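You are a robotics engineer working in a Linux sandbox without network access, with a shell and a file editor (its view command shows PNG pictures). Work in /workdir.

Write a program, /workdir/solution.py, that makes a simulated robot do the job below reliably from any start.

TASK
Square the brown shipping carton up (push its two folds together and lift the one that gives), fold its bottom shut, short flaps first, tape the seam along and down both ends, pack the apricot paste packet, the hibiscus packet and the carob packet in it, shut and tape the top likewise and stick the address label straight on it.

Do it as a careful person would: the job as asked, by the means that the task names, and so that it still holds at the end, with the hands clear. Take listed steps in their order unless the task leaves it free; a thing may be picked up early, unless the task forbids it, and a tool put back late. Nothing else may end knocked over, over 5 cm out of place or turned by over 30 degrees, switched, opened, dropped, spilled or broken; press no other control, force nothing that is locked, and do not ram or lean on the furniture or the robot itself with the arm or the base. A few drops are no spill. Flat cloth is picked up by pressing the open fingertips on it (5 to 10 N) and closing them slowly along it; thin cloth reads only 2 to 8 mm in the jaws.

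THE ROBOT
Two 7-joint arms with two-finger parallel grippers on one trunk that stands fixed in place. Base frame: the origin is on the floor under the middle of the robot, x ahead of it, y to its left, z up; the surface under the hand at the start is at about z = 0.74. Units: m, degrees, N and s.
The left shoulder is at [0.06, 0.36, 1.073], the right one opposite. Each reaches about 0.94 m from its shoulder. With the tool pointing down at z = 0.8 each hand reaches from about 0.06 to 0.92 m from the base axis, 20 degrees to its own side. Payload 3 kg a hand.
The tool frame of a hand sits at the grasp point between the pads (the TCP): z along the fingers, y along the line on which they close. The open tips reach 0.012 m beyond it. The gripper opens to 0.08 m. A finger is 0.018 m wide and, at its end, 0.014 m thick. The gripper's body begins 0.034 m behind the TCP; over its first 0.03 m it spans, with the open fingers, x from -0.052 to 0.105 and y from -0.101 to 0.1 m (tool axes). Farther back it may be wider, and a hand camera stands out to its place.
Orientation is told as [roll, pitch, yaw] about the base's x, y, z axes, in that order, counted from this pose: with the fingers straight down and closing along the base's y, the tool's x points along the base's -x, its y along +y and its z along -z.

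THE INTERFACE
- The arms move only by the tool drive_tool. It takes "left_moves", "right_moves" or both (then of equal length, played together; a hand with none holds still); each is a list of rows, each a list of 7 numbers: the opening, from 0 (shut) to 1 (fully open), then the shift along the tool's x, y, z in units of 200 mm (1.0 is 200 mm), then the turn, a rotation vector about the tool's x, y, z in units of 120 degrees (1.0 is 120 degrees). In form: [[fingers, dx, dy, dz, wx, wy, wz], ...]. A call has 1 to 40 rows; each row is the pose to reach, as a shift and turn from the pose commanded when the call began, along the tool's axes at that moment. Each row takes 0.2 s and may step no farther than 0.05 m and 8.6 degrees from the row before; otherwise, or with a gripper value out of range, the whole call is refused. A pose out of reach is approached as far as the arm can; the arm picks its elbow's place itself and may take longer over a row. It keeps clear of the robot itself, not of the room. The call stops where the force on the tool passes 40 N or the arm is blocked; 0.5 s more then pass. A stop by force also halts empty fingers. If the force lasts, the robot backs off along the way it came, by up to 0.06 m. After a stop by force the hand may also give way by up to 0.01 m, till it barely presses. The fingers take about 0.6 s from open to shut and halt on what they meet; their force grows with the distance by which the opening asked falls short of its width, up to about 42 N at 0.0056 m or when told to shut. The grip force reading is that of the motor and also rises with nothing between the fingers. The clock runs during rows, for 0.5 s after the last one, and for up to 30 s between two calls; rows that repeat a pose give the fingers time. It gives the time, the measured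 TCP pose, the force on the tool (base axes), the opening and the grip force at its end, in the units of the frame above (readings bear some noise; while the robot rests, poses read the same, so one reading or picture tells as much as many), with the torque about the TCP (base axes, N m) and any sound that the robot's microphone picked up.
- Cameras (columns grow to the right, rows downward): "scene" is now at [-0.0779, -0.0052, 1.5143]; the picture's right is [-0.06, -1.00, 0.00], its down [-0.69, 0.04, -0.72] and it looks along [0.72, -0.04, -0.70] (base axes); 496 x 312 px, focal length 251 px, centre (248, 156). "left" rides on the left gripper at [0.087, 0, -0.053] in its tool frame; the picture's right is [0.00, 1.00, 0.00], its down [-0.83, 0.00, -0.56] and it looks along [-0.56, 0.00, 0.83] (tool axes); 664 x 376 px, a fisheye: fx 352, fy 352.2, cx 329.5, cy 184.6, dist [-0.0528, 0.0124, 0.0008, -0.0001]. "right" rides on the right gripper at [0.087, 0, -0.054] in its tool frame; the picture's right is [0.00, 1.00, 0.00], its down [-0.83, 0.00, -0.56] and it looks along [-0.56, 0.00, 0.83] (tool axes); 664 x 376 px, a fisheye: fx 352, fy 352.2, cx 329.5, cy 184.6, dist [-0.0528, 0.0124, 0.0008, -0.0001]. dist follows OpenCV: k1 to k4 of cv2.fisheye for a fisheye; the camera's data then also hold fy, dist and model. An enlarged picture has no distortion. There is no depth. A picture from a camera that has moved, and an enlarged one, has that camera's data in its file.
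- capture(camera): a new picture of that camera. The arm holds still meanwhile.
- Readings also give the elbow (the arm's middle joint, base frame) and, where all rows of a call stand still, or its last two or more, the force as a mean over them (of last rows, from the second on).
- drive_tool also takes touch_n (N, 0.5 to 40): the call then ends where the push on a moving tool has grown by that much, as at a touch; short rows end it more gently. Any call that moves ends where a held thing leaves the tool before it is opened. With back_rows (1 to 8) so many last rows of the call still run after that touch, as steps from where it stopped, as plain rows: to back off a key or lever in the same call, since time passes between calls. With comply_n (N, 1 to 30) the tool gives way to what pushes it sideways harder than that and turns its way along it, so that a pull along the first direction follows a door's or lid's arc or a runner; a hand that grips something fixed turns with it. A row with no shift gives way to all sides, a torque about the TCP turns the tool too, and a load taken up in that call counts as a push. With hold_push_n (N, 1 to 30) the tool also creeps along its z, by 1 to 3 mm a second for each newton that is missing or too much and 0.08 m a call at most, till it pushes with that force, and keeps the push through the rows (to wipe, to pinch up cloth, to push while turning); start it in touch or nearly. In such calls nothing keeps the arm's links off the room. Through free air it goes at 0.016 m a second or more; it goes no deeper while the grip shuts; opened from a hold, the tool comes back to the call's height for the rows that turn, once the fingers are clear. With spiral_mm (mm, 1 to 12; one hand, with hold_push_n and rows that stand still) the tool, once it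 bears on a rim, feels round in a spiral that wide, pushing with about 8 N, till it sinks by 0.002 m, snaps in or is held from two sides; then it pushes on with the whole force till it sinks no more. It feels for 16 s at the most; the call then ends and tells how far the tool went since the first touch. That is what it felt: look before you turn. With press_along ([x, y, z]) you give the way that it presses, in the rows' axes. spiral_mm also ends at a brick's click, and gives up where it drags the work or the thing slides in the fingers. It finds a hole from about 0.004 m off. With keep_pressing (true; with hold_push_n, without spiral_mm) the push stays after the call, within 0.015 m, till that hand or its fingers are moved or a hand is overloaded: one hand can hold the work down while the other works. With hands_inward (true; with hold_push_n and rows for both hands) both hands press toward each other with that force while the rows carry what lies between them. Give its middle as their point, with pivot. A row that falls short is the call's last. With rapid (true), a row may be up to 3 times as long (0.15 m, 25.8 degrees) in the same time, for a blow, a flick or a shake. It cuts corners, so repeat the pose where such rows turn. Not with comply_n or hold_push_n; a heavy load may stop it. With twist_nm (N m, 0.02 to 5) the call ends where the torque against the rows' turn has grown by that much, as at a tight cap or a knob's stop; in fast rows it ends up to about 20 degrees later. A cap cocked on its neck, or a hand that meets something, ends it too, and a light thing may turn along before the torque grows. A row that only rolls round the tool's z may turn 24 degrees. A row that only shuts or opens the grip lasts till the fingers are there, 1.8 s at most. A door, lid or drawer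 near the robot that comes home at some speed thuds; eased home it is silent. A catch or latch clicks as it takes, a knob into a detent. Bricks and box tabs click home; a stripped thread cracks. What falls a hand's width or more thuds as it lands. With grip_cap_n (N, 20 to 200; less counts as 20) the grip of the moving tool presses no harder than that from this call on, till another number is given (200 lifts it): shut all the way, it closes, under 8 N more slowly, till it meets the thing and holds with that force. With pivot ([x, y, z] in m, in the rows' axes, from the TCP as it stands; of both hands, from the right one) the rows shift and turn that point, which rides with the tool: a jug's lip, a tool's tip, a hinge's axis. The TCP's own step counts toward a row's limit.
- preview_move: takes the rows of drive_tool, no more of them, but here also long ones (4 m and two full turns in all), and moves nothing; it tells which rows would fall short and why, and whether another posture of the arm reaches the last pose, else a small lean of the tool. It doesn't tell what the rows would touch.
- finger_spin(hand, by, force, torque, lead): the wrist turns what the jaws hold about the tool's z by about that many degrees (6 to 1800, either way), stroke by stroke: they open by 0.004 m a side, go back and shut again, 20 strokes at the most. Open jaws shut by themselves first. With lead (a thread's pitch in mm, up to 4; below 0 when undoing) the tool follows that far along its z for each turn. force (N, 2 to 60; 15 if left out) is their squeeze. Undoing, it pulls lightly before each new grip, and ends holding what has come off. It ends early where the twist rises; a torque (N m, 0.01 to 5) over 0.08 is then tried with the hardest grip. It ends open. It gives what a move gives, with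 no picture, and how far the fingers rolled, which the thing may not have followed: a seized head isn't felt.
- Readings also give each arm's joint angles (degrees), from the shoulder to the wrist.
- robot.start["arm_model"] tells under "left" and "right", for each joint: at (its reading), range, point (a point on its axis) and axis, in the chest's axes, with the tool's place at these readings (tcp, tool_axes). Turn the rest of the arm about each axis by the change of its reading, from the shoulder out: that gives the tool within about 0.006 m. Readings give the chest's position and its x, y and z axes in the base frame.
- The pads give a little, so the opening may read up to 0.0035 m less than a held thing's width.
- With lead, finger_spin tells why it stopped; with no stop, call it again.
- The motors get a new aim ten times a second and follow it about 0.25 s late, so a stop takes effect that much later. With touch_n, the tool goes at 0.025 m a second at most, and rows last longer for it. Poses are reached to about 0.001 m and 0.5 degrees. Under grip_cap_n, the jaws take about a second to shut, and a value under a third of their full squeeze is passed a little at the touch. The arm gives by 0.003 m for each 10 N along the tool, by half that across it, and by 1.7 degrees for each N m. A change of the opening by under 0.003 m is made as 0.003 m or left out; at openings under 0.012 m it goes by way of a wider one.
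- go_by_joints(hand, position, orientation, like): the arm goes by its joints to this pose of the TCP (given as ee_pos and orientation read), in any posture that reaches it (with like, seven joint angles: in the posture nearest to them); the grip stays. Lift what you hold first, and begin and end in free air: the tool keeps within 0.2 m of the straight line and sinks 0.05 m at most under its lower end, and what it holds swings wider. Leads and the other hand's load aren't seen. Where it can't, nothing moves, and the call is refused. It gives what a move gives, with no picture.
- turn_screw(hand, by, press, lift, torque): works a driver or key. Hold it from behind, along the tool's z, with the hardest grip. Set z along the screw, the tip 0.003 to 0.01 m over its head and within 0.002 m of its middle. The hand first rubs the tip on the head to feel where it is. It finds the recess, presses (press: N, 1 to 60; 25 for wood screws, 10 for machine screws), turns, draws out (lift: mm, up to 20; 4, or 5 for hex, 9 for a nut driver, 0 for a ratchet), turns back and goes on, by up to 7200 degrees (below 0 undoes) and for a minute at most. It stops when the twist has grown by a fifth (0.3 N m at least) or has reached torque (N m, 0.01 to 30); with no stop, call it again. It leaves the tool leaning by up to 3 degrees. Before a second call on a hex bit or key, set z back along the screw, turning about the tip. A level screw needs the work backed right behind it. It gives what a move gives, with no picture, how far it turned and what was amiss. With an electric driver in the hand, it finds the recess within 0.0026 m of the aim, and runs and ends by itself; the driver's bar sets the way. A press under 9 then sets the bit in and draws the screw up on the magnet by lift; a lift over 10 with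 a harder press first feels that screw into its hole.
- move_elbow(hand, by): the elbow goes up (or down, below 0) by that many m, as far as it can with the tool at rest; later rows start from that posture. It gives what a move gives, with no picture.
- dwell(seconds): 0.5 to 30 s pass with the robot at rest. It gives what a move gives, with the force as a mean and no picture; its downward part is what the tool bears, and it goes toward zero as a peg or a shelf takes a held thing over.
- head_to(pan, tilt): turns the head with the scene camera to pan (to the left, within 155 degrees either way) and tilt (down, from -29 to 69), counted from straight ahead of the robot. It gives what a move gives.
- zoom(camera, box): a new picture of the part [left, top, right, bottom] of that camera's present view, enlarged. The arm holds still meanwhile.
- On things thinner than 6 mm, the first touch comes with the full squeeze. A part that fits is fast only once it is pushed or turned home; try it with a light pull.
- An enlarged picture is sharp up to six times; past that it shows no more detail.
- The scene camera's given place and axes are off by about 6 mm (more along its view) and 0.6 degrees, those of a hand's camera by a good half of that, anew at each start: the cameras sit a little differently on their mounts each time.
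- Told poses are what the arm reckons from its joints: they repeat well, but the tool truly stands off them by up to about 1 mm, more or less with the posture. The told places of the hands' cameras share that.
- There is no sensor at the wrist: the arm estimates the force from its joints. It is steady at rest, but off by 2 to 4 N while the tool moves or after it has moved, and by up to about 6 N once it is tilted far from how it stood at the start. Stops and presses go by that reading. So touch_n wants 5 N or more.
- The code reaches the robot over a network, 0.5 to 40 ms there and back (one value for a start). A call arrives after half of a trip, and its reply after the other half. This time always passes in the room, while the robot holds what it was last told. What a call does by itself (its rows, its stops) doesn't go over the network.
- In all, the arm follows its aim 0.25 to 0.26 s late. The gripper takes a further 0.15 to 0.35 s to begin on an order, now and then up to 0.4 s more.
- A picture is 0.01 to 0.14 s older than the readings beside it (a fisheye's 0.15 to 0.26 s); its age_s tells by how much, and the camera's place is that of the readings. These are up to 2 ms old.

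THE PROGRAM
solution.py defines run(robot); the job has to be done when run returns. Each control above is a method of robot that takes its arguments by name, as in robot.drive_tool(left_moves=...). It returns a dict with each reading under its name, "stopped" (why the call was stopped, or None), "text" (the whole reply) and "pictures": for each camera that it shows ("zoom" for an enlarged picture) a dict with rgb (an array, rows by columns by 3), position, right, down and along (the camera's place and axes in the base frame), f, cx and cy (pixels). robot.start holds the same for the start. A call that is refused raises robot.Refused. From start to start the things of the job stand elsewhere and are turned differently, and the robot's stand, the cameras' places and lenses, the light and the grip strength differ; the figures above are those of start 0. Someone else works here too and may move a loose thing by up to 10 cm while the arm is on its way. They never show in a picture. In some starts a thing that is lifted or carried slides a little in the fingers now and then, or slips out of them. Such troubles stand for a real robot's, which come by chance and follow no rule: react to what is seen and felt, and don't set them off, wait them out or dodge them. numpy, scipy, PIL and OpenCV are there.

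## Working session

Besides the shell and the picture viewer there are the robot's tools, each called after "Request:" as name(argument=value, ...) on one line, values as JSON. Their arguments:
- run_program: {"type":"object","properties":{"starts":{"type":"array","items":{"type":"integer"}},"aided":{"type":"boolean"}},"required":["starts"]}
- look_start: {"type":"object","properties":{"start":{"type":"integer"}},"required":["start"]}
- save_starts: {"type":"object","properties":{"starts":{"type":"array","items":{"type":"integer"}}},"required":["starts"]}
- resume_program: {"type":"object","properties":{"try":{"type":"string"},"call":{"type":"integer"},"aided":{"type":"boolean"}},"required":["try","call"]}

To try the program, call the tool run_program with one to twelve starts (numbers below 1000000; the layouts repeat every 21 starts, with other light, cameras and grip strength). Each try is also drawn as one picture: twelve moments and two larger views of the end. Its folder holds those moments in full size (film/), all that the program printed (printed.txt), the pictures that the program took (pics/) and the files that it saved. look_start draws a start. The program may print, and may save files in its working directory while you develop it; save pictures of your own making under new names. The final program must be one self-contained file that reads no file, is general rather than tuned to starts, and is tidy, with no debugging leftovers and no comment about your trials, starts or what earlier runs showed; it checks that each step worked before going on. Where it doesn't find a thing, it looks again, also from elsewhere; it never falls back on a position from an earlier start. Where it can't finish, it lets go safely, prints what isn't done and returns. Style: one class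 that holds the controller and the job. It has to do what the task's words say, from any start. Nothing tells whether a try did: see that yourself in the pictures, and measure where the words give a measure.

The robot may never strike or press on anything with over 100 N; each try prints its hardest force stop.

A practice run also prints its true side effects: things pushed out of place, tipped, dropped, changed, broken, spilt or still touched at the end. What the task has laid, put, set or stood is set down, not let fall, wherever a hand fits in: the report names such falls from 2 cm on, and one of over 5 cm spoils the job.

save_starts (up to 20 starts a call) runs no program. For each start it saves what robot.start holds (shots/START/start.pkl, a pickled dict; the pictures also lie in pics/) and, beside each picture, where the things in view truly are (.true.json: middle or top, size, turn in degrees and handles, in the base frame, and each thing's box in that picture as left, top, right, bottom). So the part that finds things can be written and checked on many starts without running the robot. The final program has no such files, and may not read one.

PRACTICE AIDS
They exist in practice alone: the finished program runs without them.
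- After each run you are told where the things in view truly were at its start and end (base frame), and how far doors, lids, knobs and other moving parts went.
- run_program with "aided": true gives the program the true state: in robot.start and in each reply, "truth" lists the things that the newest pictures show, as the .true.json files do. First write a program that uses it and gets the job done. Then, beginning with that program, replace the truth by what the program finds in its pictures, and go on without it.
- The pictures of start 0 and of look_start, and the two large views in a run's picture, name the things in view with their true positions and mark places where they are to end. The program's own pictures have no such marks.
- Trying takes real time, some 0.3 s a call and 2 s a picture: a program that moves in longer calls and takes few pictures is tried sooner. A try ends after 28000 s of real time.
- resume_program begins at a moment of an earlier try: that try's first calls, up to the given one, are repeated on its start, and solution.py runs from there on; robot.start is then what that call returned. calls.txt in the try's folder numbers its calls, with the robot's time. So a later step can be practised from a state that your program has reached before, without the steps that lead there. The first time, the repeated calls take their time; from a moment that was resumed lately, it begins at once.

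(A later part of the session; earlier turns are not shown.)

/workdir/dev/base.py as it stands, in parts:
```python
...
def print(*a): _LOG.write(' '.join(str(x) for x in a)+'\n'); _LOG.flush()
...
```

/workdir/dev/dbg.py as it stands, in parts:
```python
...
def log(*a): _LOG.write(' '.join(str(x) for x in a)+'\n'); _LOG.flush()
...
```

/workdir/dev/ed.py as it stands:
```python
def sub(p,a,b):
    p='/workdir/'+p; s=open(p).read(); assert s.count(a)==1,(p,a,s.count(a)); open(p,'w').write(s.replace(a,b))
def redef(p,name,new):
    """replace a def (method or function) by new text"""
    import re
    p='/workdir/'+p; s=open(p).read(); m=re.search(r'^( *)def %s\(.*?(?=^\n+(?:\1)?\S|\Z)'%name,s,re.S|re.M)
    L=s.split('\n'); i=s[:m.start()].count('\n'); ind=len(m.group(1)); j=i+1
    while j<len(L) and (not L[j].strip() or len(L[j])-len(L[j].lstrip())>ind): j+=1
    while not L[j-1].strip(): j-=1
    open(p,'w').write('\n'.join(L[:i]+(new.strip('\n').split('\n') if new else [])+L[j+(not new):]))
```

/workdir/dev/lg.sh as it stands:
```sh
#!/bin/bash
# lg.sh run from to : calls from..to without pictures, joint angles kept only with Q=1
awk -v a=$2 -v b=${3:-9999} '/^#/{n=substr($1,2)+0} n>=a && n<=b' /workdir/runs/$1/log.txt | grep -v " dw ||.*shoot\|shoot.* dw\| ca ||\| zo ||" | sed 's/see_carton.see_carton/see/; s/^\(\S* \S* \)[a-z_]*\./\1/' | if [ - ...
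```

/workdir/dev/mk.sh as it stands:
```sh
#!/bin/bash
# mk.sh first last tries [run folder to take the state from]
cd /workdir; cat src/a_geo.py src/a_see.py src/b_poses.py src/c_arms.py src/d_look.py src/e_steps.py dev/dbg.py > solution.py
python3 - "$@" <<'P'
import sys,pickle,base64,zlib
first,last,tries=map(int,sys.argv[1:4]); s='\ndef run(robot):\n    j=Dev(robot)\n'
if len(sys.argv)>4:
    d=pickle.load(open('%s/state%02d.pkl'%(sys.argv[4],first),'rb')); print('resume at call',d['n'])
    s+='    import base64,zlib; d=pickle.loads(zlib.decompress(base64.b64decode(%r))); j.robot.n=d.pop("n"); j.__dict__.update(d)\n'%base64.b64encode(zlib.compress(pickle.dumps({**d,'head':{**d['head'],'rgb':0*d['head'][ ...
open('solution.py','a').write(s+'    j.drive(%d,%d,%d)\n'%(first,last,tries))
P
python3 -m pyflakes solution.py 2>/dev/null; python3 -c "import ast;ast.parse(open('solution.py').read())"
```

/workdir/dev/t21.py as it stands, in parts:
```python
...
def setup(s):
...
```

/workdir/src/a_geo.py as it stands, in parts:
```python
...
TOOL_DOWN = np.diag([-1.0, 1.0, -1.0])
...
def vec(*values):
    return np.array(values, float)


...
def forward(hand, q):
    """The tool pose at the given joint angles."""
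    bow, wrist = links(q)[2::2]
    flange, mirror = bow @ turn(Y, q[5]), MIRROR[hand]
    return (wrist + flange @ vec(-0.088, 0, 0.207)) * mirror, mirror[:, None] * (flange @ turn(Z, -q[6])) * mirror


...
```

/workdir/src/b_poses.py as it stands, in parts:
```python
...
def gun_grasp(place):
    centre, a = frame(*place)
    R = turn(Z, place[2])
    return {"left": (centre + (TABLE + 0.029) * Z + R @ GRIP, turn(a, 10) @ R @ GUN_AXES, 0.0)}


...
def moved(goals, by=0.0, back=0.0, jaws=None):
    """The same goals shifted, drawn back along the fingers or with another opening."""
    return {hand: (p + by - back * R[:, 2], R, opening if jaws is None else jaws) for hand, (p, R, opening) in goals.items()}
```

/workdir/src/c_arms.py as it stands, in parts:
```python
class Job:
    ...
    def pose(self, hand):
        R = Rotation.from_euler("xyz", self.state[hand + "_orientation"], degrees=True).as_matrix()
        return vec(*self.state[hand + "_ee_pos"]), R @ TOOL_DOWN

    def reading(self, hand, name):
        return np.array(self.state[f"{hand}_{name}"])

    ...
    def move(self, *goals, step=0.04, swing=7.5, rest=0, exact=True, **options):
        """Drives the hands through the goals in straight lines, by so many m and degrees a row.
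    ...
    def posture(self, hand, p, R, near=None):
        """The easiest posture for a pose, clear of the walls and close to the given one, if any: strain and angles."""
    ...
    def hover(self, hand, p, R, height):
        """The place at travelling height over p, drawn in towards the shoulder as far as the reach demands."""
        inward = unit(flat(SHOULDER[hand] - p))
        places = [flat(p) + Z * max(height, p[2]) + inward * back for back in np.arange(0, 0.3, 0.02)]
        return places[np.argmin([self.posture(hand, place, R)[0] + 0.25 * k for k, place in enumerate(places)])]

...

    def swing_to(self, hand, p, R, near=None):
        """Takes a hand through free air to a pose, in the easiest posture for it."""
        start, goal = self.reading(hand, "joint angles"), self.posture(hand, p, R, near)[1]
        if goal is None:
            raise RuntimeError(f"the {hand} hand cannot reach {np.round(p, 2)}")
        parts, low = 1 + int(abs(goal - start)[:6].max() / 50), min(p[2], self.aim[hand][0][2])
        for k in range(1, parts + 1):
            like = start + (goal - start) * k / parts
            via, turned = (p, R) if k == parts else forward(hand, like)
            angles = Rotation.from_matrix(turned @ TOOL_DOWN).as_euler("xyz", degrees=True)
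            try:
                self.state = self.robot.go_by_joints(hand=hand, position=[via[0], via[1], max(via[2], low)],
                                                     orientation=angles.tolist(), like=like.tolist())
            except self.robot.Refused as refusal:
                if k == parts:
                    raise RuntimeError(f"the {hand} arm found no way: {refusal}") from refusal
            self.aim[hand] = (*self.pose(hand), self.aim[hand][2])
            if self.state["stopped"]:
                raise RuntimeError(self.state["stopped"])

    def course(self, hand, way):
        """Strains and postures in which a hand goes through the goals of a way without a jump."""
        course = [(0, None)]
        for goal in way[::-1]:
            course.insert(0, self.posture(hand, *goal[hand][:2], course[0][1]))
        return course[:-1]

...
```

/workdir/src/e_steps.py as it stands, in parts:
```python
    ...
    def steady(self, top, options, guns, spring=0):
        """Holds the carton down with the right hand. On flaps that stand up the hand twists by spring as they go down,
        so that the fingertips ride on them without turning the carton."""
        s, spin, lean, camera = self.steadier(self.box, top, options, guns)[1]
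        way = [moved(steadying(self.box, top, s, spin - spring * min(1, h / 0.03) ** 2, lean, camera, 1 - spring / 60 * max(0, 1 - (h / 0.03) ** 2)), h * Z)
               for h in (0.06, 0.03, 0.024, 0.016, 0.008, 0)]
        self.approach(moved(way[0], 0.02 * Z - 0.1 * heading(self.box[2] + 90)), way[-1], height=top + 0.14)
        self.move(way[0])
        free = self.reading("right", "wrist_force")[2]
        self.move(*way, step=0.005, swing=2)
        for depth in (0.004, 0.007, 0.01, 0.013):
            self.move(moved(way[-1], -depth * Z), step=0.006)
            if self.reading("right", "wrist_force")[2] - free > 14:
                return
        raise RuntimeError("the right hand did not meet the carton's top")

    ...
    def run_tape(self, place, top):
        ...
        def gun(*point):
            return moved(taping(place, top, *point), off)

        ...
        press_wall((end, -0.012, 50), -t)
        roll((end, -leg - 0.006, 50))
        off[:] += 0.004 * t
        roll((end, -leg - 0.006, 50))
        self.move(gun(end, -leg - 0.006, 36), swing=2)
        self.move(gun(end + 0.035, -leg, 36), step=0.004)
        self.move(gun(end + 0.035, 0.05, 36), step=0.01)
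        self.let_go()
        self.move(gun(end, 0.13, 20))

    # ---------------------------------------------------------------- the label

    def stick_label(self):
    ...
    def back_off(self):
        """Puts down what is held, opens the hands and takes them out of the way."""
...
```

Request:
resume_program(try="048_start0", call=98, aided=true)

```text
start 0: the program crashed; ended at 360 s after 75 calls; force stops 0; side effects: parcel gun is still touched; picture: runs/052_start0/film.png
truly, at the start (base frame, m): brown shipping carton middle [0.688, 0.038, 0.742], turned -85.0 degrees; apricot paste packet middle [0.73, 0.441, 0.759], turned -1.0 degrees; brown shipping carton inside top [0.643, 0.034, 0.813], turned -85.0 degrees; hibiscus packet middle [0.729, 0.356, 0.764], turned -1.0 degrees; carob packet middle [0.727, 0.271, 0.762], turned -1.0 degrees; address label middle [0.637, -0.451, 0.815], turned -73.0 degrees; brown shipping carton back wall middle [0.7, -0.102, 0.751], turned to 178.0 degrees (shut 90.0, open 0.0); brown shipping carton back bottom flap middle [0.614, -0.109, 0.751], turned to 0.0 degrees (shut 90.0, open 0.0); brown shipping carton back top flap middle [0.786, -0.094, 0.751], turned to 0.0 degrees (shut 90.0, open 0.0); packet tray middle [0.729, 0.356, 0.746], turned -91.0 degrees; brown shipping carton front bottom flap middle [0.602, 0.03, 0.742], turned to 0.0 degrees (shut 90.0, open 0.0); brown shipping carton left wall middle [0.685, 0.073, 0.748], turned to 2.0 degrees (shut 90.0, open 0.0); brown shipping carton front top flap middle [0.774, 0.045, 0.742], turned to 0.0 degrees (shut 90.0, open 0.0); brown shipping carton left bottom flap middle [0.603, 0.066, 0.748], turned to 0.0 degrees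 (shut 90.0, open 0.0); label feeder middle [0.662, -0.443, 0.777], turned -73.0 degrees; brown shipping carton left top flap middle [0.767, 0.08, 0.748], turned to 0.0 degrees (shut 90.0, open 0.0)
truly, at the end (base frame, m): brown shipping carton middle [0.696, 0.007, 0.861], turned 20.0 degrees; apricot paste packet middle [0.73, 0.441, 0.759], turned -1.0 degrees; brown shipping carton inside top [0.671, 0.075, 0.906], turned 20.0 degrees; hibiscus packet middle [0.729, 0.356, 0.764], turned -1.0 degrees; carob packet middle [0.727, 0.271, 0.762], turned -1.0 degrees; address label middle [0.637, -0.451, 0.815], turned -73.0 degrees; red tape gun middle [0.852, 0.212, 1.217], turned -20.0 degrees; brown shipping carton back bottom flap middle [0.664, 0.11, 0.912], turned to 90.3 degrees (shut 90.0, open 0.0); brown shipping carton front bottom flap middle [0.683, 0.041, 0.912], turned to 90.3 degrees (shut 90.0, open 0.0); brown shipping carton back wall middle [0.652, 0.144, 0.861], turned to 92.4 degrees (shut 90.0, open 0.0); brown shipping carton left bottom flap middle [0.607, 0.05, 0.908], turned to 90.0 degrees (shut 90.0, open 0.0); label feeder middle [0.662, -0.443, 0.777], turned -73.0 degrees; brown shipping carton left wall middle [0.573, 0.039, 0.861], turned to 87.6 degrees (shut 90.0, open 0.0); brown shipping carton right top flap middle [0.774, 0.112, 0.779], turned to -0.0 degrees (shut 90.0, open 0.0)
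truly, parts that move: brown shipping carton back wall turns from 90 (shut) to 0 (open) degrees: 178 at the start, 91.7 to 178 on the way, 92.4 at the end; brown shipping carton back bottom flap turns from 90 (shut) to 0 (open) degrees: 0 at the start, 0 to 90.4 on the way, 90.3 at the end; brown shipping carton back top flap turns from 90 (shut) to 0 (open) degrees: 0 at the start, 0 to 1.7 on the way, 1.7 at the end; brown shipping carton front bottom flap turns from 90 (shut) to 0 (open) degrees: 0 at the start, 0 to 90.3 on the way, 90.3 at the end; brown shipping carton left wall turns from 90 (shut) to 0 (open) degrees: 2 at the start, 2 to 88.3 on the way, 87.6 at the end; brown shipping carton front top flap turns from 90 (shut) to 0 (open) degrees: 0 at the start, 0 to 1.7 on the way, 0.5 at the end; brown shipping carton left bottom flap turns from 90 (shut) to 0 (open) degrees: 0 at the start, 0 to 90.1 on the way, 90 at the end; brown shipping carton left top flap turns from 90 (shut) to 0 (open) degrees: 0 at the start, 0 to 0 on the way, -0 at the end
^^^^^^^^^^^^^^^^^^^^^^^^^^^^^^^^
  File "solution.py", line 662, in approach
    self.swing_to(hand, self.hover(hand, p, R, height), R, self.course(hand, way)[0][1])
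    ~~~~~~~~~~~~~^^^^^^^^^^^^^^^^^^^^^^^^^^^^^^^^^^^^^^^^^^^^^^^^^^^^^^^^^^^^^^^^^^^^^^^
  File "solution.py", line 646, in swing_to
    raise RuntimeError(f"the {hand} arm found no way: {refusal}") from refusal
RuntimeError: the left arm found no way: it found no way there; nothing moved

During handling of the above exception, another exception occurred:

Traceback (most recent call last):
  File "solution.py", line 642, in swing_to
    self.state = self.robot.go_by_joints(hand=hand, position=[via[0], via[1], max(via[2], low)],
                 ~~~~~~~~~~~~~~~~~~~~~~~^^^^^^^^^^^^^^^^^^^^^^^^^^^^^^^^^^^^^^^^^^^^^^^^^^^^^^^^
  File "solution.py", line 1299, in f
    try: o=getattr(s.r,name)(**kw)
           ~~~~~~~~~~~~~~~~~^^^^^^
Refused: it found no way there; nothing moved

The above exception was the direct cause of the following exception:

Traceback (most recent call last):
  File "solution.py", line 1357, in run
    j.drive(7,99,3)
    ~~~~~~~^^^^^^^^
  File "solution.py", line 1351, in drive
    s.back_off()
    ~~~~~~~~~~^^
  File "solution.py", line 1255, in back_off
    self.put_back(hand, 1.2)
    ~~~~~~~~~~~~~^^^^^^^^^^^
  File "solution.py", line 1086, in put_back
    self.approach(moved(goal, 0.05 * Z), goal, height=height)
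    ~~~~~~~~~~~~~^^^^^^^^^^^^^^^^^^^^^^^^^^^^^^^^^^^^^^^^^^^^
  File "solution.py", line 662, in approach
    self.swing_to(hand, self.hover(hand, p, R, height), R, self.course(hand, way)[0][1])
    ~~~~~~~~~~~~~^^^^^^^^^^^^^^^^^^^^^^^^^^^^^^^^^^^^^^^^^^^^^^^^^^^^^^^^^^^^^^^^^^^^^^^
  File "solution.py", line 646, in swing_to
    raise RuntimeError(f"the {hand} arm found no way: {refusal}") from refusal
RuntimeError: the left arm found no way: it found no way there; nothing moved
```

```bash
cd /workdir; Q=1 T=1 dev/lg.sh 052_start0 106 | sed 's/bbf.*C\[/C[/; s/run_tape.//; s/press_//' | awk '/swing_to/{print;next}{sub(/ q\[[^]]*\]/,"");print}' | cut -c1-175
```

```text
#106 t235 take dr | L[880 358 776] F[1 0 3] T[0.00 0.07 0.01] o22.0 || C[697 8 861] y20 t90 HELD red t[-59 19 -5]
#107 t237 take dr | L[881 357 820] F[0 -1 -4] T[0.29 0.12 -0.16] o21.9 || C[697 8 861] y20 t90 HELD red t[-60 18 -4]
#108 t240 rise dr | L[802 359 1198] F[-0 -1 -4] T[0.51 0.22 0.02] o21.9 || C[697 8 861] y20 t90 HELD red t[-59 17 -5]
#109 t242 swing_to go | L[652 252 1194] F[2 1 -4] T[0.16 0.54 -0.36] o21.9 q[0 8 0 93 31 84 -43] || C[697 8 861] y20 t90 HELD red t[-60 17 -4]
#110 t244 swing_to go | L[502 172 1213] F[3 1 -5] T[-0.20 0.60 -0.66] o21.9 q[-2 -17 2 131 70 85 -1] || C[697 8 861] y20 t90 HELD red t[-60 17 -4]
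#111 t246 swing_to go | L[400 177 1184] F[3 2 -6] T[-0.09 0.00 -0.58] o21.9 q[-5 -41 4 168 109 86 41] || C[697 8 861] y20 t90 HELD red t[-59 17 -4]
#112 t248 steady.approach.swing_to go | R[634 -140 1122] F[-1 -2 -1] T[0.44 -0.31 -0.20] o56.1 q[7 4 8 109 26 58 52] || C[697 8 861] y20 t90 HELD red t[-60 18 -4]
#113 t249 steady.approach.swing_to go | R[759 -5 1055] F[1 -2 -2] T[0.73 -0.03 0.06] o56.1 q[21 33 1 83 51 49 93] || C[697 8 861] y20 t90 HELD red t[-60 17 -3]
#114 t250 steady.approach dr | R[757 -6 1009] F[0 -1 -0] T[0.45 0.03 -0.11] o80.0 || C[697 8 861] y20 t90 HELD red t[-60 17 -4]
#115 t252 steady dr | R[725 88 989] F[0 -1 1] T[0.19 -0.13 -0.16] o80.0 || C[697 8 861] y20 t90 HELD red t[-60 17 -4]
#116 t255 steady dr | R[726 89 933] F[-4 -1 6] T[0.36 -0.21 -0.18] o66.5 || C[696 6 861] y20 t90 HELD red t[-60 17 -4]
#117 t256 steady dr | R[726 89 929] F[-4 -2 7] T[0.25 -0.07 -0.09] o66.5 || C[696 6 861] y20 t90 HELD red t[-60 17 -4]
#118 t257 steady dr | R[726 89 928] F[-4 -2 11] T[0.23 0.05 -0.03] o66.5 || C[696 6 861] y20 t90 HELD red t[-60 17 -4]
#119 t257 steady dr | R[726 89 928] F[-2 -1 14] T[0.24 0.10 0.01] o66.7 || C[696 6 861] y20 t90 HELD red t[-60 18 -4]
#120 t258 steady dr | R[726 89 928] F[-3 -2 19] T[0.26 0.16 -0.02] o66.7 || C[696 6 861] y20 t90 HELD red t[-60 18 -4]
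   SEE <lambda> 0.79 [675 72] [20] err [3.7 -1.5 -0.0]
#122 t263 dr | L[431 -9 1043] F[4 -0 -6] T[-0.20 0.20 -0.70] o21.9 || C[696 7 861] y20 t90 HELD red t[-60 17 -4]
#123 t264 wall.roll dr | L[444 -4 1043] F[4 -0 -7] T[-0.37 0.14 -0.63] o21.9 || C[696 7 861] y20 t90 HELD red t[-60 17 -4]
#124 t265 wall.roll dr | L[447 -3 1043] F[3 0 -6] T[-0.43 0.19 -0.55] o21.9 || C[696 7 861] y20 t90 HELD red t[-60 17 -3]
#125 t266 wall.roll dr | L[450 -2 1043] F[3 0 -6] T[-0.40 0.23 -0.56] o21.9 || C[696 7 861] y20 t90 HELD red t[-59 17 -4]
#126 t267 wall.roll dr | L[453 -1 1043] F[3 0 -6] T[-0.38 0.37 -0.61] o21.9 || C[696 7 861] y20 t90 HELD red t[-59 17 -3]
#127 t268 wall.roll dr | L[455 -1 1043] F[-0 0 -6] T[-0.46 0.67 -0.64] o21.9 || C[696 7 861] y20 t90 HELD red t[-60 17 -4]
#128 t268 wall.roll dr | L[456 -0 1043] F[-2 -0 -7] T[-0.63 0.85 -0.63] o21.9 || C[696 7 861] y20 t90 HELD red t[-60 17 -4]
   NOTE 128 ['heard: rip']
#129 t269 wall.roll dr | L[457 -0 1043] F[-2 -1 -7] T[-0.68 0.90 -0.61] o21.9 || C[696 7 861] y20 t90 HELD red t[-60 17 -4]
#130 t272 roll dr | L[457 0 1076] F[-0 1 -9] T[-0.56 0.82 -0.91] o21.9 || C[696 7 861] y20 t90 HELD red t[-60 17 -3]
   NOTE 130 ['heard: rip, rip']
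#131 t276 roll dr | L[469 6 1097] F[3 1 -7] T[-0.18 0.16 -0.54] o21.9 || C[696 7 861] y20 t90 HELD red t[-60 17 -3]
#132 t277 top.roll dr | L[470 5 1094] F[2 2 -3] T[0.10 0.00 -0.58] o21.9 || C[696 7 861] y20 t90 HELD red t[-60 17 -4]
#133 t277 top.roll dr | L[469 5 1093] F[2 2 -0] T[0.36 -0.15 -0.49] o21.9 || C[696 7 861] y20 t90 HELD red t[-60 17 -4]
   NOTE 133 ['heard: rip']
#134 t280 roll dr | L[493 14 1093] F[2 2 -0] T[0.11 -0.40 -0.67] o21.9 || C[696 7 861] y20 t90 HELD red t[-60 16 -4]
   NOTE 134 ['heard: rip']
#135 t281 let_go.withdraw dr | R[725 89 946] F[-0 -1 -2] T[0.41 -0.13 -0.19] o66.7 || C[696 6 861] y20 t90 HELD red t[-60 17 -5]
#136 t282 let_go.withdraw dr | R[779 -61 996] F[-0 -1 -1] T[0.26 -0.02 -0.19] o66.7 || C[696 6 861] y20 t90 HELD red t[-60 16 -4]
#137 t288 top.roll dr | L[566 40 1117] F[2 1 2] T[-0.19 -0.42 -0.76] o21.9 || C[696 6 861] y20 t90 HELD red t[-60 17 -4]
   NOTE 137 ['heard: rip, rip']
#138 t295 top.roll dr | L[643 68 1128] F[1 1 5] T[-0.26 -0.10 -0.68] o21.9 || C[696 7 861] y20 t90 HELD red t[-59 17 -3]
   NOTE 138 ['heard: rip, rip']
#139 t301 top.roll dr | L[721 96 1124] F[3 2 2] T[-0.42 0.13 -0.73] o21.9 || C[696 7 861] y20 t90 HELD red t[-59 17 -4]
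   NOTE 139 ['heard: rip']
#140 t307 top.roll dr | L[796 124 1106] F[2 2 -1] T[-0.38 0.30 -0.68] o21.9 || C[696 7 861] y20 t90 HELD red t[-59 17 -4]
   NOTE 140 ['heard: rip, rip']
#141 t313 top.roll dr | L[865 150 1076] F[3 2 -1] T[-0.26 0.33 -0.42] o21.9 || C[696 7 861] y20 t90 HELD red t[-59 18 -4]
   NOTE 141 ['heard: rip, rip']
#142 t314 top.roll dr | L[865 150 1076] F[4 2 0] T[-0.27 0.36 -0.38] o21.9 || C[696 7 861] y20 t90 HELD red t[-59 18 -4]
#143 t316 top.roll dr | L[887 157 1075] F[2 2 1] T[-0.41 0.52 -0.43] o21.9 || C[696 7 861] y20 t90 HELD red t[-59 18 -4]
   NOTE 143 ['heard: rip']
#144 t317 steady.approach.rise dr | R[779 -61 1054] F[1 0 -1] T[0.37 -0.02 -0.01] o66.7 || C[696 7 861] y20 t90 HELD red t[-59 18 -4]
#145 t318 steady.approach.swing_to go | R[723 -56 1055] F[0 -1 -0] T[0.25 0.17 -0.10] o66.7 q[21 26 1 90 21 52 49] || C[696 7 861] y20 t90 HELD red t[-59 18 -4]
#146 t320 steady.approach.swing_to go | R[662 -39 1054] F[-0 -0 -1] T[-0.03 0.01 0.01] o66.7 q[26 15 3 108 -6 38 12] || C[696 7 861] y20 t90 HELD red t[-59 18 -4]
#147 t322 steady.approach dr | R[661 -39 1009] F[0 -1 -0] T[0.38 0.20 0.02] o79.8 || C[696 7 861] y20 t90 HELD red t[-59 18 -4]
#148 t323 steady dr | R[628 54 989] F[0 -3 -1] T[0.34 -0.06 0.10] o79.8 || C[696 7 861] y20 t90 HELD red t[-59 18 -4]
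#149 t326 steady dr | R[627 54 928] F[0 -1 -0] T[0.18 0.15 -0.11] o79.8 || C[696 7 861] y20 t90 HELD red t[-59 18 -4]
#150 t327 steady dr | R[627 54 928] F[-1 -2 4] T[0.15 0.18 -0.10] o79.8 || C[696 7 861] y20 t90 HELD red t[-59 18 -4]
#151 t328 steady dr | R[627 54 928] F[-2 -3 10] T[0.12 0.21 -0.10] o79.8 || C[696 7 861] y20 t90 HELD red t[-59 18 -4]
#152 t328 steady dr | R[627 54 928] F[-3 -4 14] T[0.10 0.25 -0.11] o79.8 || C[696 7 861] y20 t90 HELD red t[-59 18 -4]
#153 t333 roll dr | L[913 167 1048] F[3 1 -6] T[-0.05 -0.22 -0.59] o21.9 || C[696 8 861] y20 t90 HELD red t[-60 17 -4]
#154 t334 wall.roll dr | L[913 167 1048] F[3 1 -6] T[-0.05 -0.25 -0.62] o21.9 || C[696 8 861] y20 t90 HELD red t[-59 17 -4]
#155 t335 wall.roll dr | L[911 166 1048] F[6 2 -7] T[-0.06 -0.56 -0.71] o21.9 || C[696 8 861] y20 t90 HELD red t[-59 17 -4]
#156 t335 wall.roll dr | L[908 166 1049] F[8 3 -8] T[0.06 -1.00 -0.76] o21.9 || C[696 8 861] y20 t90 HELD red t[-59 17 -4]
   NOTE 156 ['heard: rip']
#157 t336 wall.roll dr | L[908 166 1049] F[8 4 -8] T[0.15 -1.01 -0.83] o21.9 || C[696 8 861] y20 t90 HELD red t[-59 17 -4]
#158 t337 wall.roll dr | L[908 166 1049] F[9 4 -8] T[0.11 -1.03 -0.86] o21.9 || C[696 8 861] y20 t90 HELD red t[-60 17 -4]
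#159 t338 wall.roll dr | L[907 166 1049] F[9 4 -8] T[0.04 -1.17 -0.77] o22.0 || C[696 8 861] y20 t90 HELD red t[-60 17 -4]
#160 t340 roll dr | L[906 166 1017] F[9 4 -4] T[0.37 -1.11 -0.71] o22.1 || C[696 8 861] y20 t90 HELD red t[-60 17 -4]
   NOTE 160 ['heard: rip']
#161 t341 roll dr | L[909 166 1016] F[7 2 -5] T[0.14 -0.40 -0.85] o22.1 || C[696 8 861] y20 t90 HELD red t[-60 17 -4]
#162 t343 dr | L[872 152 1044] F[10 3 -7] T[0.08 -1.05 -0.60] o22.1 || C[696 8 861] y20 t90 HELD red t[-60 16 -4]
   NOTE 162 ['heard: snap']
#163 t346 dr | L[903 164 1050] F[3 3 -6] T[0.06 -0.30 -0.82] o22.1 || C[696 8 861] y20 t90 HELD red t[-59 16 -4]
#164 t348 dr | L[905 164 1137] F[3 3 -7] T[0.08 -0.30 -0.59] o22.1 || C[696 8 861] y20 t90 HELD red t[-59 17 -5]
#165 t349 let_go.withdraw dr | R[628 54 949] F[-0 0 -2] T[0.21 -0.02 -0.14] o79.8 || C[696 7 861] y20 t90 HELD red t[-60 17 -4]
#166 t351 let_go.withdraw dr | R[682 -95 999] F[1 -0 -1] T[0.27 0.08 -0.01] o79.8 || C[696 7 861] y20 t90 HELD red t[-60 17 -4]
#167 t352 dr | L[823 135 1236] F[4 2 -7] T[-0.03 -0.12 -0.70] o21.9 || C[696 7 861] y20 t90 HELD red t[-60 17 -4]
#168 t353 park.rise dr | R[682 -96 1070] F[0 -1 -1] T[0.42 0.07 0.12] o79.8 || C[696 7 861] y20 t90 HELD red t[-60 17 -4]
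#169 t355 park.swing_to go | R[474 -287 1123] F[1 1 -0] T[0.07 0.20 -0.03] o79.8 q[6 -24 3 136 1 68 9] || C[696 7 861] y20 t90 HELD red t[-60 17 -5]
#170 t357 put_back.approach.swing_to go | L[797 138 1206] F[2 2 -5] T[-0.25 0.39 -0.51] o21.9 q[-3 31 11 74 66 70 27] || C[696 7 861] y20 t90 HELD red t[-60 17 -5]
#171 t359 put_back.approach.swing_to go | L[792 219 1199] F[2 1 -5] T[-0.02 0.58 -0.46] o21.9 q[-4 33 13 59 22 80 -26] || C[696 7 861] y20 t90 HELD red t[-60 18 -4]
#172 tape.put_back.approach.swing_to go_by_joints REFUSED it found no way there; nothing moved
FAILED 7 RuntimeError('the left arm found no way: it found no way there; nothing moved') | swing_to:646 < approach:662 < put_back:1086 < tape:1137 < drive:1347
#173 back_off.put_back.approach.swing_to go_by_joints REFUSED it found no way there; nothing moved
```

```bash
cd /workdir; cat > tmp/x.py <<'P'
exec(open('/workdir/dev/t30.py').read().split("if __name__=='__main__':\n  for s,place")[0])
j=setup(0); g=gun_grasp(vec(.904,.264,270)); p,R,_=moved(g,0.05*Z)['left']; h=j.hover('left',p,R,1.2); near=j.course('left',[moved(g,0.05*Z),g])[0][1]
print(h,near,j.posture('left',h,R,near), Rotation.from_matrix(R@TOOL_DOWN).as_euler('xyz',degrees=True))
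P
python3 tmp/x.py; grep -h REFUSED runs/*/log.txt | cut -c1-150
```

```text
[0.802 0.359 1.2  ] [  2.726  66.937  -1.735  50.997 -11.013  52.995 -81.   ] (np.float64(0.01212698386510624), array([  6.357,  32.365,  -5.862,  56.582,  -7.229,  81.582, -87.   ])) [ 10.151   9.847 -88.246]
#59 stand_up.tumble.approach.swing_to go_by_joints REFUSED it found no way there; nothing moved
#172 tape.put_back.approach.swing_to go_by_joints REFUSED it found no way there; nothing moved
#173 back_off.put_back.approach.swing_to go_by_joints REFUSED it found no way there; nothing moved
```

```bash
cd /workdir; python3 - <<'P'
exec(open('dev/ed.py').read())
redef('src/c_arms.py','swing_to','''
    def swing_to(self, hand, p, R, near=None):
        """Takes a hand through free air to a pose, in the easiest posture for it."""
        def via(f):
            place, turned = forward(hand, start + (goal - start) * f) if f < 1 else (p, R)
            return vec(*place[:2], max(place[2], low)), turned, jaws

        start, goal = self.reading(hand, "joint angles"), self.posture(hand, p, R, near)[1]
        if goal is None:
            raise RuntimeError(f"the {hand} hand cannot reach {np.round(p, 2)}")
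        parts, low, jaws = 1 + int(abs(goal - start)[:6].max() / 50), min(p[2], self.aim[hand][0][2]), self.aim[hand][2]
        for k in range(1, parts + 1):
            place, turned, _ = via(k / parts)
            angles = Rotation.from_matrix(turned @ TOOL_DOWN).as_euler("xyz", degrees=True)
            try:
                self.state = self.robot.go_by_joints(hand=hand, position=place.tolist(), orientation=angles.tolist(),
                                                     like=(start + (goal - start) * k / parts).tolist())
                self.aim[hand] = (*self.pose(hand), jaws)
            except self.robot.Refused:
                self.move(*({hand: via((k - rest) / parts)} for rest in (0.8, 0.6, 0.4, 0.2, 0)), exact=False)
            if self.state["stopped"]:
                raise RuntimeError(self.state["stopped"])
''')
sub('src/e_steps.py','for depth in (0.004, 0.007, 0.01, 0.013):','for depth in (0.005, 0.008, 0.011, 0.014, 0.017, 0.02):')
sub('src/e_steps.py','''        self.move(gun(end, 0.13, 20))
''','''        self.move(gun(end, 0.13, 20))
        if "snap" not in self.sounds:
            raise RuntimeError("the tape was not cut")
''')
sub('dev/dbg.py','''                    s.back_off()''','''                    try: s.back_off()
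                    except RuntimeError as e: log('BACKOFF FAILED',repr(e))''')
P
dev/mk.sh 0 99 2
```

```text
(no output)
```

Request:
run_program(starts=[0,2,4], aided=true)

```text
start 0: the program ran to its end; ended at 410 s after 206 calls; force stops 0; side effects: parcel back bottom is still touched; parcel front bottom is still touched; parcel gun is still touched; picture: runs/053_start0/film.png
truly, at the start (base frame, m): brown shipping carton middle [0.688, 0.038, 0.742], turned -85.0 degrees; apricot paste packet middle [0.73, 0.441, 0.759], turned -1.0 degrees; brown shipping carton inside top [0.643, 0.034, 0.813], turned -85.0 degrees; hibiscus packet middle [0.729, 0.356, 0.764], turned -1.0 degrees; carob packet middle [0.727, 0.271, 0.762], turned -1.0 degrees; address label middle [0.637, -0.451, 0.815], turned -73.0 degrees; brown shipping carton back wall middle [0.7, -0.102, 0.751], turned to 178.0 degrees (shut 90.0, open 0.0); brown shipping carton back bottom flap middle [0.614, -0.109, 0.751], turned to 0.0 degrees (shut 90.0, open 0.0); brown shipping carton back top flap middle [0.786, -0.094, 0.751], turned to 0.0 degrees (shut 90.0, open 0.0); packet tray middle [0.729, 0.356, 0.746], turned -91.0 degrees; brown shipping carton front bottom flap middle [0.602, 0.03, 0.742], turned to 0.0 degrees (shut 90.0, open 0.0); brown shipping carton left wall middle [0.685, 0.073, 0.748], turned to 2.0 degrees (shut 90.0, open 0.0); brown shipping carton front top flap middle [0.774, 0.045, 0.742], turned to 0.0 degrees (shut 90.0, open 0.0); brown shipping carton left bottom flap middle [0.603, 0.066, 0.748], turned to 0.0 degrees (shut 90.0, open 0.0); label feeder middle [0.662, -0.443, 0.777], turned -73.0 degrees; brown shipping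 carton left top flap middle [0.767, 0.08, 0.748], turned to 0.0 degrees (shut 90.0, open 0.0)
truly, at the end (base frame, m): brown shipping carton middle [0.66, 0.112, 0.861], turned -156.0 degrees; apricot paste packet middle [0.73, 0.441, 0.759], turned -1.0 degrees; brown shipping carton inside top [0.69, 0.047, 0.906], turned -156.0 degrees; hibiscus packet middle [0.729, 0.356, 0.764], turned -1.0 degrees; carob packet middle [0.727, 0.271, 0.762], turned -1.0 degrees; address label middle [0.637, -0.451, 0.815], turned -73.0 degrees; brown shipping carton left bottom flap middle [0.752, 0.076, 0.908], turned to 90.0 degrees (shut 90.0, open 0.0); brown shipping carton back bottom flap middle [0.699, 0.011, 0.912], turned to 90.3 degrees (shut 90.0, open 0.0); brown shipping carton front bottom flap middle [0.675, 0.08, 0.912], turned to 90.3 degrees (shut 90.0, open 0.0); brown shipping carton left wall middle [0.785, 0.09, 0.861], turned to 87.3 degrees (shut 90.0, open 0.0); red tape gun middle [0.404, 0.107, 1.122], turned 30.0 degrees; brown shipping carton back wall middle [0.714, -0.021, 0.861], turned to 92.7 degrees (shut 90.0, open 0.0); brown shipping carton right bottom flap middle [0.623, 0.015, 0.908], turned to 90.0 degrees (shut 90.0, open 0.0); brown shipping carton left top flap middle [0.785, 0.09, 0.779], turned to -0.0 degrees (shut 90.0, open 0.0); brown shipping carton right wall middle [0.59, 0.001, 0.861], turned to 87.3 degrees (shut 90.0, open 0.0); brown shipping carton back top flap middle [0.714, -0.02, 0.775], turned to 1.1 degrees (shut 90.0, open 0.0)
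truly, parts that move: brown shipping carton back wall turns from 90 (shut) to 0 (open) degrees: 178 at the start, 45 to 178 on the way, 92.7 at the end; brown shipping carton back bottom flap turns from 90 (shut) to 0 (open) degrees: 0 at the start, -2.7 to 90.3 on the way, 90.3 at the end; brown shipping carton back top flap turns from 90 (shut) to 0 (open) degrees: 0 at the start, -0.3 to 2.8 on the way, 1.1 at the end; brown shipping carton front bottom flap turns from 90 (shut) to 0 (open) degrees: 0 at the start, 0 to 90.4 on the way, 90.3 at the end; brown shipping carton left wall turns from 90 (shut) to 0 (open) degrees: 2 at the start, 2 to 135 on the way, 87.3 at the end; brown shipping carton front top flap turns from 90 (shut) to 0 (open) degrees: 0 at the start, 0 to 1.5 on the way, 1.2 at the end; brown shipping carton left bottom flap turns from 90 (shut) to 0 (open) degrees: 0 at the start, 0 to 141.2 on the way, 90 at the end; brown shipping carton left top flap turns from 90 (shut) to 0 (open) degrees: 0 at the start, 0 to 0 on the way, -0 at the end
FAILED 7 tape the bottom the roller did not find the carton's end
FAILED 7 tape the bottom the carton does not have the shape that it should

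start 2: the program ran to its end; ended at 403 s after 198 calls; force stops 0; side effects: parcel back bottom is still touched; parcel front bottom is still touched; parcel gun is still touched; picture: runs/053_start2/film.png
truly, at the start (base frame, m): brown shipping carton middle [0.753, 0.003, 0.742], turned -89.0 degrees; apricot paste packet middle [0.663, 0.355, 0.759], turned 5.0 degrees; brown shipping carton inside top [0.708, 0.002, 0.813], turned -89.0 degrees; hibiscus packet middle [0.67, 0.27, 0.764], turned 5.0 degrees; carob packet middle [0.677, 0.185, 0.762], turned 5.0 degrees; address label middle [0.703, -0.332, 0.815], turned -114.0 degrees; packet tray middle [0.67, 0.27, 0.746], turned -85.0 degrees; brown shipping carton back bottom flap middle [0.669, -0.138, 0.751], turned to 0.0 degrees (shut 90.0, open 0.0); label feeder middle [0.727, -0.342, 0.777], turned -114.0 degrees; brown shipping carton back wall middle [0.755, -0.137, 0.751], turned to 178.0 degrees (shut 90.0, open 0.0); brown shipping carton front bottom flap middle [0.666, 0.002, 0.742], turned to 0.0 degrees (shut 90.0, open 0.0); brown shipping carton left bottom flap middle [0.67, 0.037, 0.748], turned to 0.0 degrees (shut 90.0, open 0.0); red tape gun middle [0.871, 0.351, 0.769], turned -93.0 degrees; brown shipping carton left wall middle [0.752, 0.038, 0.748], turned to 2.0 degrees (shut 90.0, open 0.0); brown shipping carton back top flap middle [0.841, -0.135, 0.751], turned to 0.0 degrees (shut 90.0, open 0.0); brown shipping carton left top flap middle [0.834, 0.04, 0.748], turned to 0.0 degrees (shut 90.0, open 0.0)
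truly, at the end (base frame, m): brown shipping carton middle [0.723, -0.067, 0.861], turned 30.0 degrees; apricot paste packet middle [0.663, 0.355, 0.759], turned 5.0 degrees; brown shipping carton inside top [0.687, -0.006, 0.906], turned 30.0 degrees; hibiscus packet middle [0.67, 0.27, 0.764], turned 5.0 degrees; carob packet middle [0.677, 0.185, 0.762], turned 5.0 degrees; address label middle [0.703, -0.332, 0.815], turned -114.0 degrees; brown shipping carton right bottom flap middle [0.75, 0.033, 0.908], turned to 90.0 degrees (shut 90.0, open 0.0); brown shipping carton back bottom flap middle [0.674, 0.029, 0.912], turned to 90.3 degrees (shut 90.0, open 0.0); brown shipping carton right wall middle [0.782, 0.05, 0.861], turned to 87.3 degrees (shut 90.0, open 0.0); red tape gun middle [0.503, -0.116, 0.991], turned -9.0 degrees; brown shipping carton front bottom flap middle [0.705, -0.037, 0.912], turned to 90.3 degrees (shut 90.0, open 0.0); brown shipping carton back wall middle [0.656, 0.06, 0.861], turned to 92.7 degrees (shut 90.0, open 0.0); brown shipping carton left bottom flap middle [0.629, -0.041, 0.908], turned to 90.0 degrees (shut 90.0, open 0.0); brown shipping carton right top flap middle [0.782, 0.05, 0.779], turned to -0.0 degrees (shut 90.0, open 0.0); brown shipping carton back top flap middle [0.656, 0.06, 0.775], turned to 0.2 degrees (shut 90.0, open 0.0); brown shipping carton left wall middle [0.597, -0.058, 0.861], turned to 87.3 degrees (shut 90.0, open 0.0)
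truly, parts that move: brown shipping carton back bottom flap turns from 90 (shut) to 0 (open) degrees: 0 at the start, -1.5 to 90.3 on the way, 90.3 at the end; brown shipping carton back wall turns from 90 (shut) to 0 (open) degrees: 178 at the start, 45 to 178 on the way, 92.7 at the end; brown shipping carton front bottom flap turns from 90 (shut) to 0 (open) degrees: 0 at the start, -1.5 to 90.3 on the way, 90.3 at the end; brown shipping carton left bottom flap turns from 90 (shut) to 0 (open) degrees: 0 at the start, 0 to 141.5 on the way, 90 at the end; brown shipping carton left wall turns from 90 (shut) to 0 (open) degrees: 2 at the start, 2 to 135 on the way, 87.3 at the end; brown shipping carton back top flap turns from 90 (shut) to 0 (open) degrees: 0 at the start, -0.1 to 1.6 on the way, 0.2 at the end; brown shipping carton left top flap turns from 90 (shut) to 0 (open) degrees: 0 at the start, 0 to 0 on the way, 0 at the end; brown shipping carton right bottom flap turns from 90 (shut) to 0 (open) degrees: -0 at the start, -0 to 144.9 on the way, 90 at the end
FAILED 7 tape the bottom the carton does not have the shape that it should
FAILED 7 tape the bottom the roller did not find the carton's end

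start 4: the program ran to its end; ended at 390 s after 188 calls; force stops 0; side effects: parcel back bottom is still touched; parcel front bottom is still touched; parcel gun is still touched; picture: runs/053_start4/film.png
truly, at the start (base frame, m): brown shipping carton middle [0.562, 0.435, 0.742], turned -45.0 degrees; apricot paste packet middle [0.277, 0.714, 0.759], turned 42.0 degrees; brown shipping carton inside top [0.53, 0.404, 0.813], turned -45.0 degrees; hibiscus packet middle [0.334, 0.651, 0.764], turned 42.0 degrees; carob packet middle [0.391, 0.588, 0.762], turned 42.0 degrees; address label middle [0.824, 0.167, 0.815], turned -58.0 degrees; brown shipping carton left bottom flap middle [0.479, 0.402, 0.748], turned to 0.0 degrees (shut 90.0, open 0.0); packet tray middle [0.334, 0.651, 0.746], turned -48.0 degrees; brown shipping carton left wall middle [0.537, 0.46, 0.748], turned to 2.0 degrees (shut 90.0, open 0.0); brown shipping carton front bottom flap middle [0.501, 0.374, 0.742], turned to 0.0 degrees (shut 90.0, open 0.0); brown shipping carton left top flap middle [0.595, 0.519, 0.748], turned to 0.0 degrees (shut 90.0, open 0.0); brown shipping carton front top flap middle [0.623, 0.497, 0.742], turned to 0.0 degrees (shut 90.0, open 0.0); red tape gun middle [0.459, 0.831, 0.769], turned -59.0 degrees; brown shipping carton back bottom flap middle [0.6, 0.275, 0.751], turned to 0.0 degrees (shut 90.0, open 0.0); brown shipping carton right bottom flap middle [0.628, 0.253, 0.744], turned to -0.0 degrees (shut 90.0, open 0.0); brown shipping carton back wall middle [0.661, 0.337, 0.751], turned to 178.0 degrees (shut 90.0, open 0.0)
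truly, at the end (base frame, m): brown shipping carton middle [0.582, 0.382, 0.861], turned -170.0 degrees; apricot paste packet middle [0.277, 0.714, 0.759], turned 42.0 degrees; brown shipping carton inside top [0.595, 0.311, 0.906], turned -170.0 degrees; hibiscus packet middle [0.334, 0.651, 0.764], turned 42.0 degrees; carob packet middle [0.391, 0.588, 0.762], turned 42.0 degrees; address label middle [0.824, 0.167, 0.815], turned -58.0 degrees; brown shipping carton left bottom flap middle [0.662, 0.325, 0.909], turned to 89.2 degrees (shut 90.0, open 0.0); brown shipping carton front bottom flap middle [0.588, 0.349, 0.923], turned to 71.6 degrees (shut 90.0, open 0.0); brown shipping carton back bottom flap middle [0.596, 0.273, 0.923], turned to 72.1 degrees (shut 90.0, open 0.0); red tape gun middle [0.407, 0.243, 0.995], turned -46.0 degrees; brown shipping carton left wall middle [0.697, 0.33, 0.861], turned to 87.4 degrees (shut 90.0, open 0.0); brown shipping carton back wall middle [0.602, 0.24, 0.861], turned to 92.6 degrees (shut 90.0, open 0.0); brown shipping carton right bottom flap middle [0.522, 0.297, 0.909], turned to 89.2 degrees (shut 90.0, open 0.0); brown shipping carton left top flap middle [0.697, 0.33, 0.779], turned to 0.0 degrees (shut 90.0, open 0.0); brown shipping carton right wall middle [0.487, 0.291, 0.861], turned to 87.4 degrees (shut 90.0, open 0.0); brown shipping carton back top flap middle [0.602, 0.239, 0.775], turned to -0.7 degrees (shut 90.0, open 0.0)
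truly, parts that move: brown shipping carton left bottom flap turns from 90 (shut) to 0 (open) degrees: 0 at the start, 0 to 142.7 on the way, 89.2 at the end; brown shipping carton left wall turns from 90 (shut) to 0 (open) degrees: 2 at the start, 2 to 133.9 on the way, 87.4 at the end; brown shipping carton front bottom flap turns from 90 (shut) to 0 (open) degrees: 0 at the start, 0 to 84.7 on the way, 71.6 at the end; brown shipping carton left top flap turns from 90 (shut) to 0 (open) degrees: 0 at the start, 0 to 0 on the way, 0 at the end; brown shipping carton front top flap turns from 90 (shut) to 0 (open) degrees: 0 at the start, -2.3 to 2.6 on the way, 2.6 at the end; brown shipping carton back bottom flap turns from 90 (shut) to 0 (open) degrees: 0 at the start, -2.3 to 90.3 on the way, 72.1 at the end; brown shipping carton right bottom flap turns from 90 (shut) to 0 (open) degrees: -0 at the start, -0 to 146.1 on the way, 89.2 at the end; brown shipping carton back wall turns from 90 (shut) to 0 (open) degrees: 178 at the start, 46.1 to 178 on the way, 92.6 at the end
FAILED 7 tape the bottom stopped in row 15 (right hand): the arm was blocked (hand on something outside); the commanded pose is now the measured one
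FAILED 7 tape the bottom the roller did not find the carton's end
```

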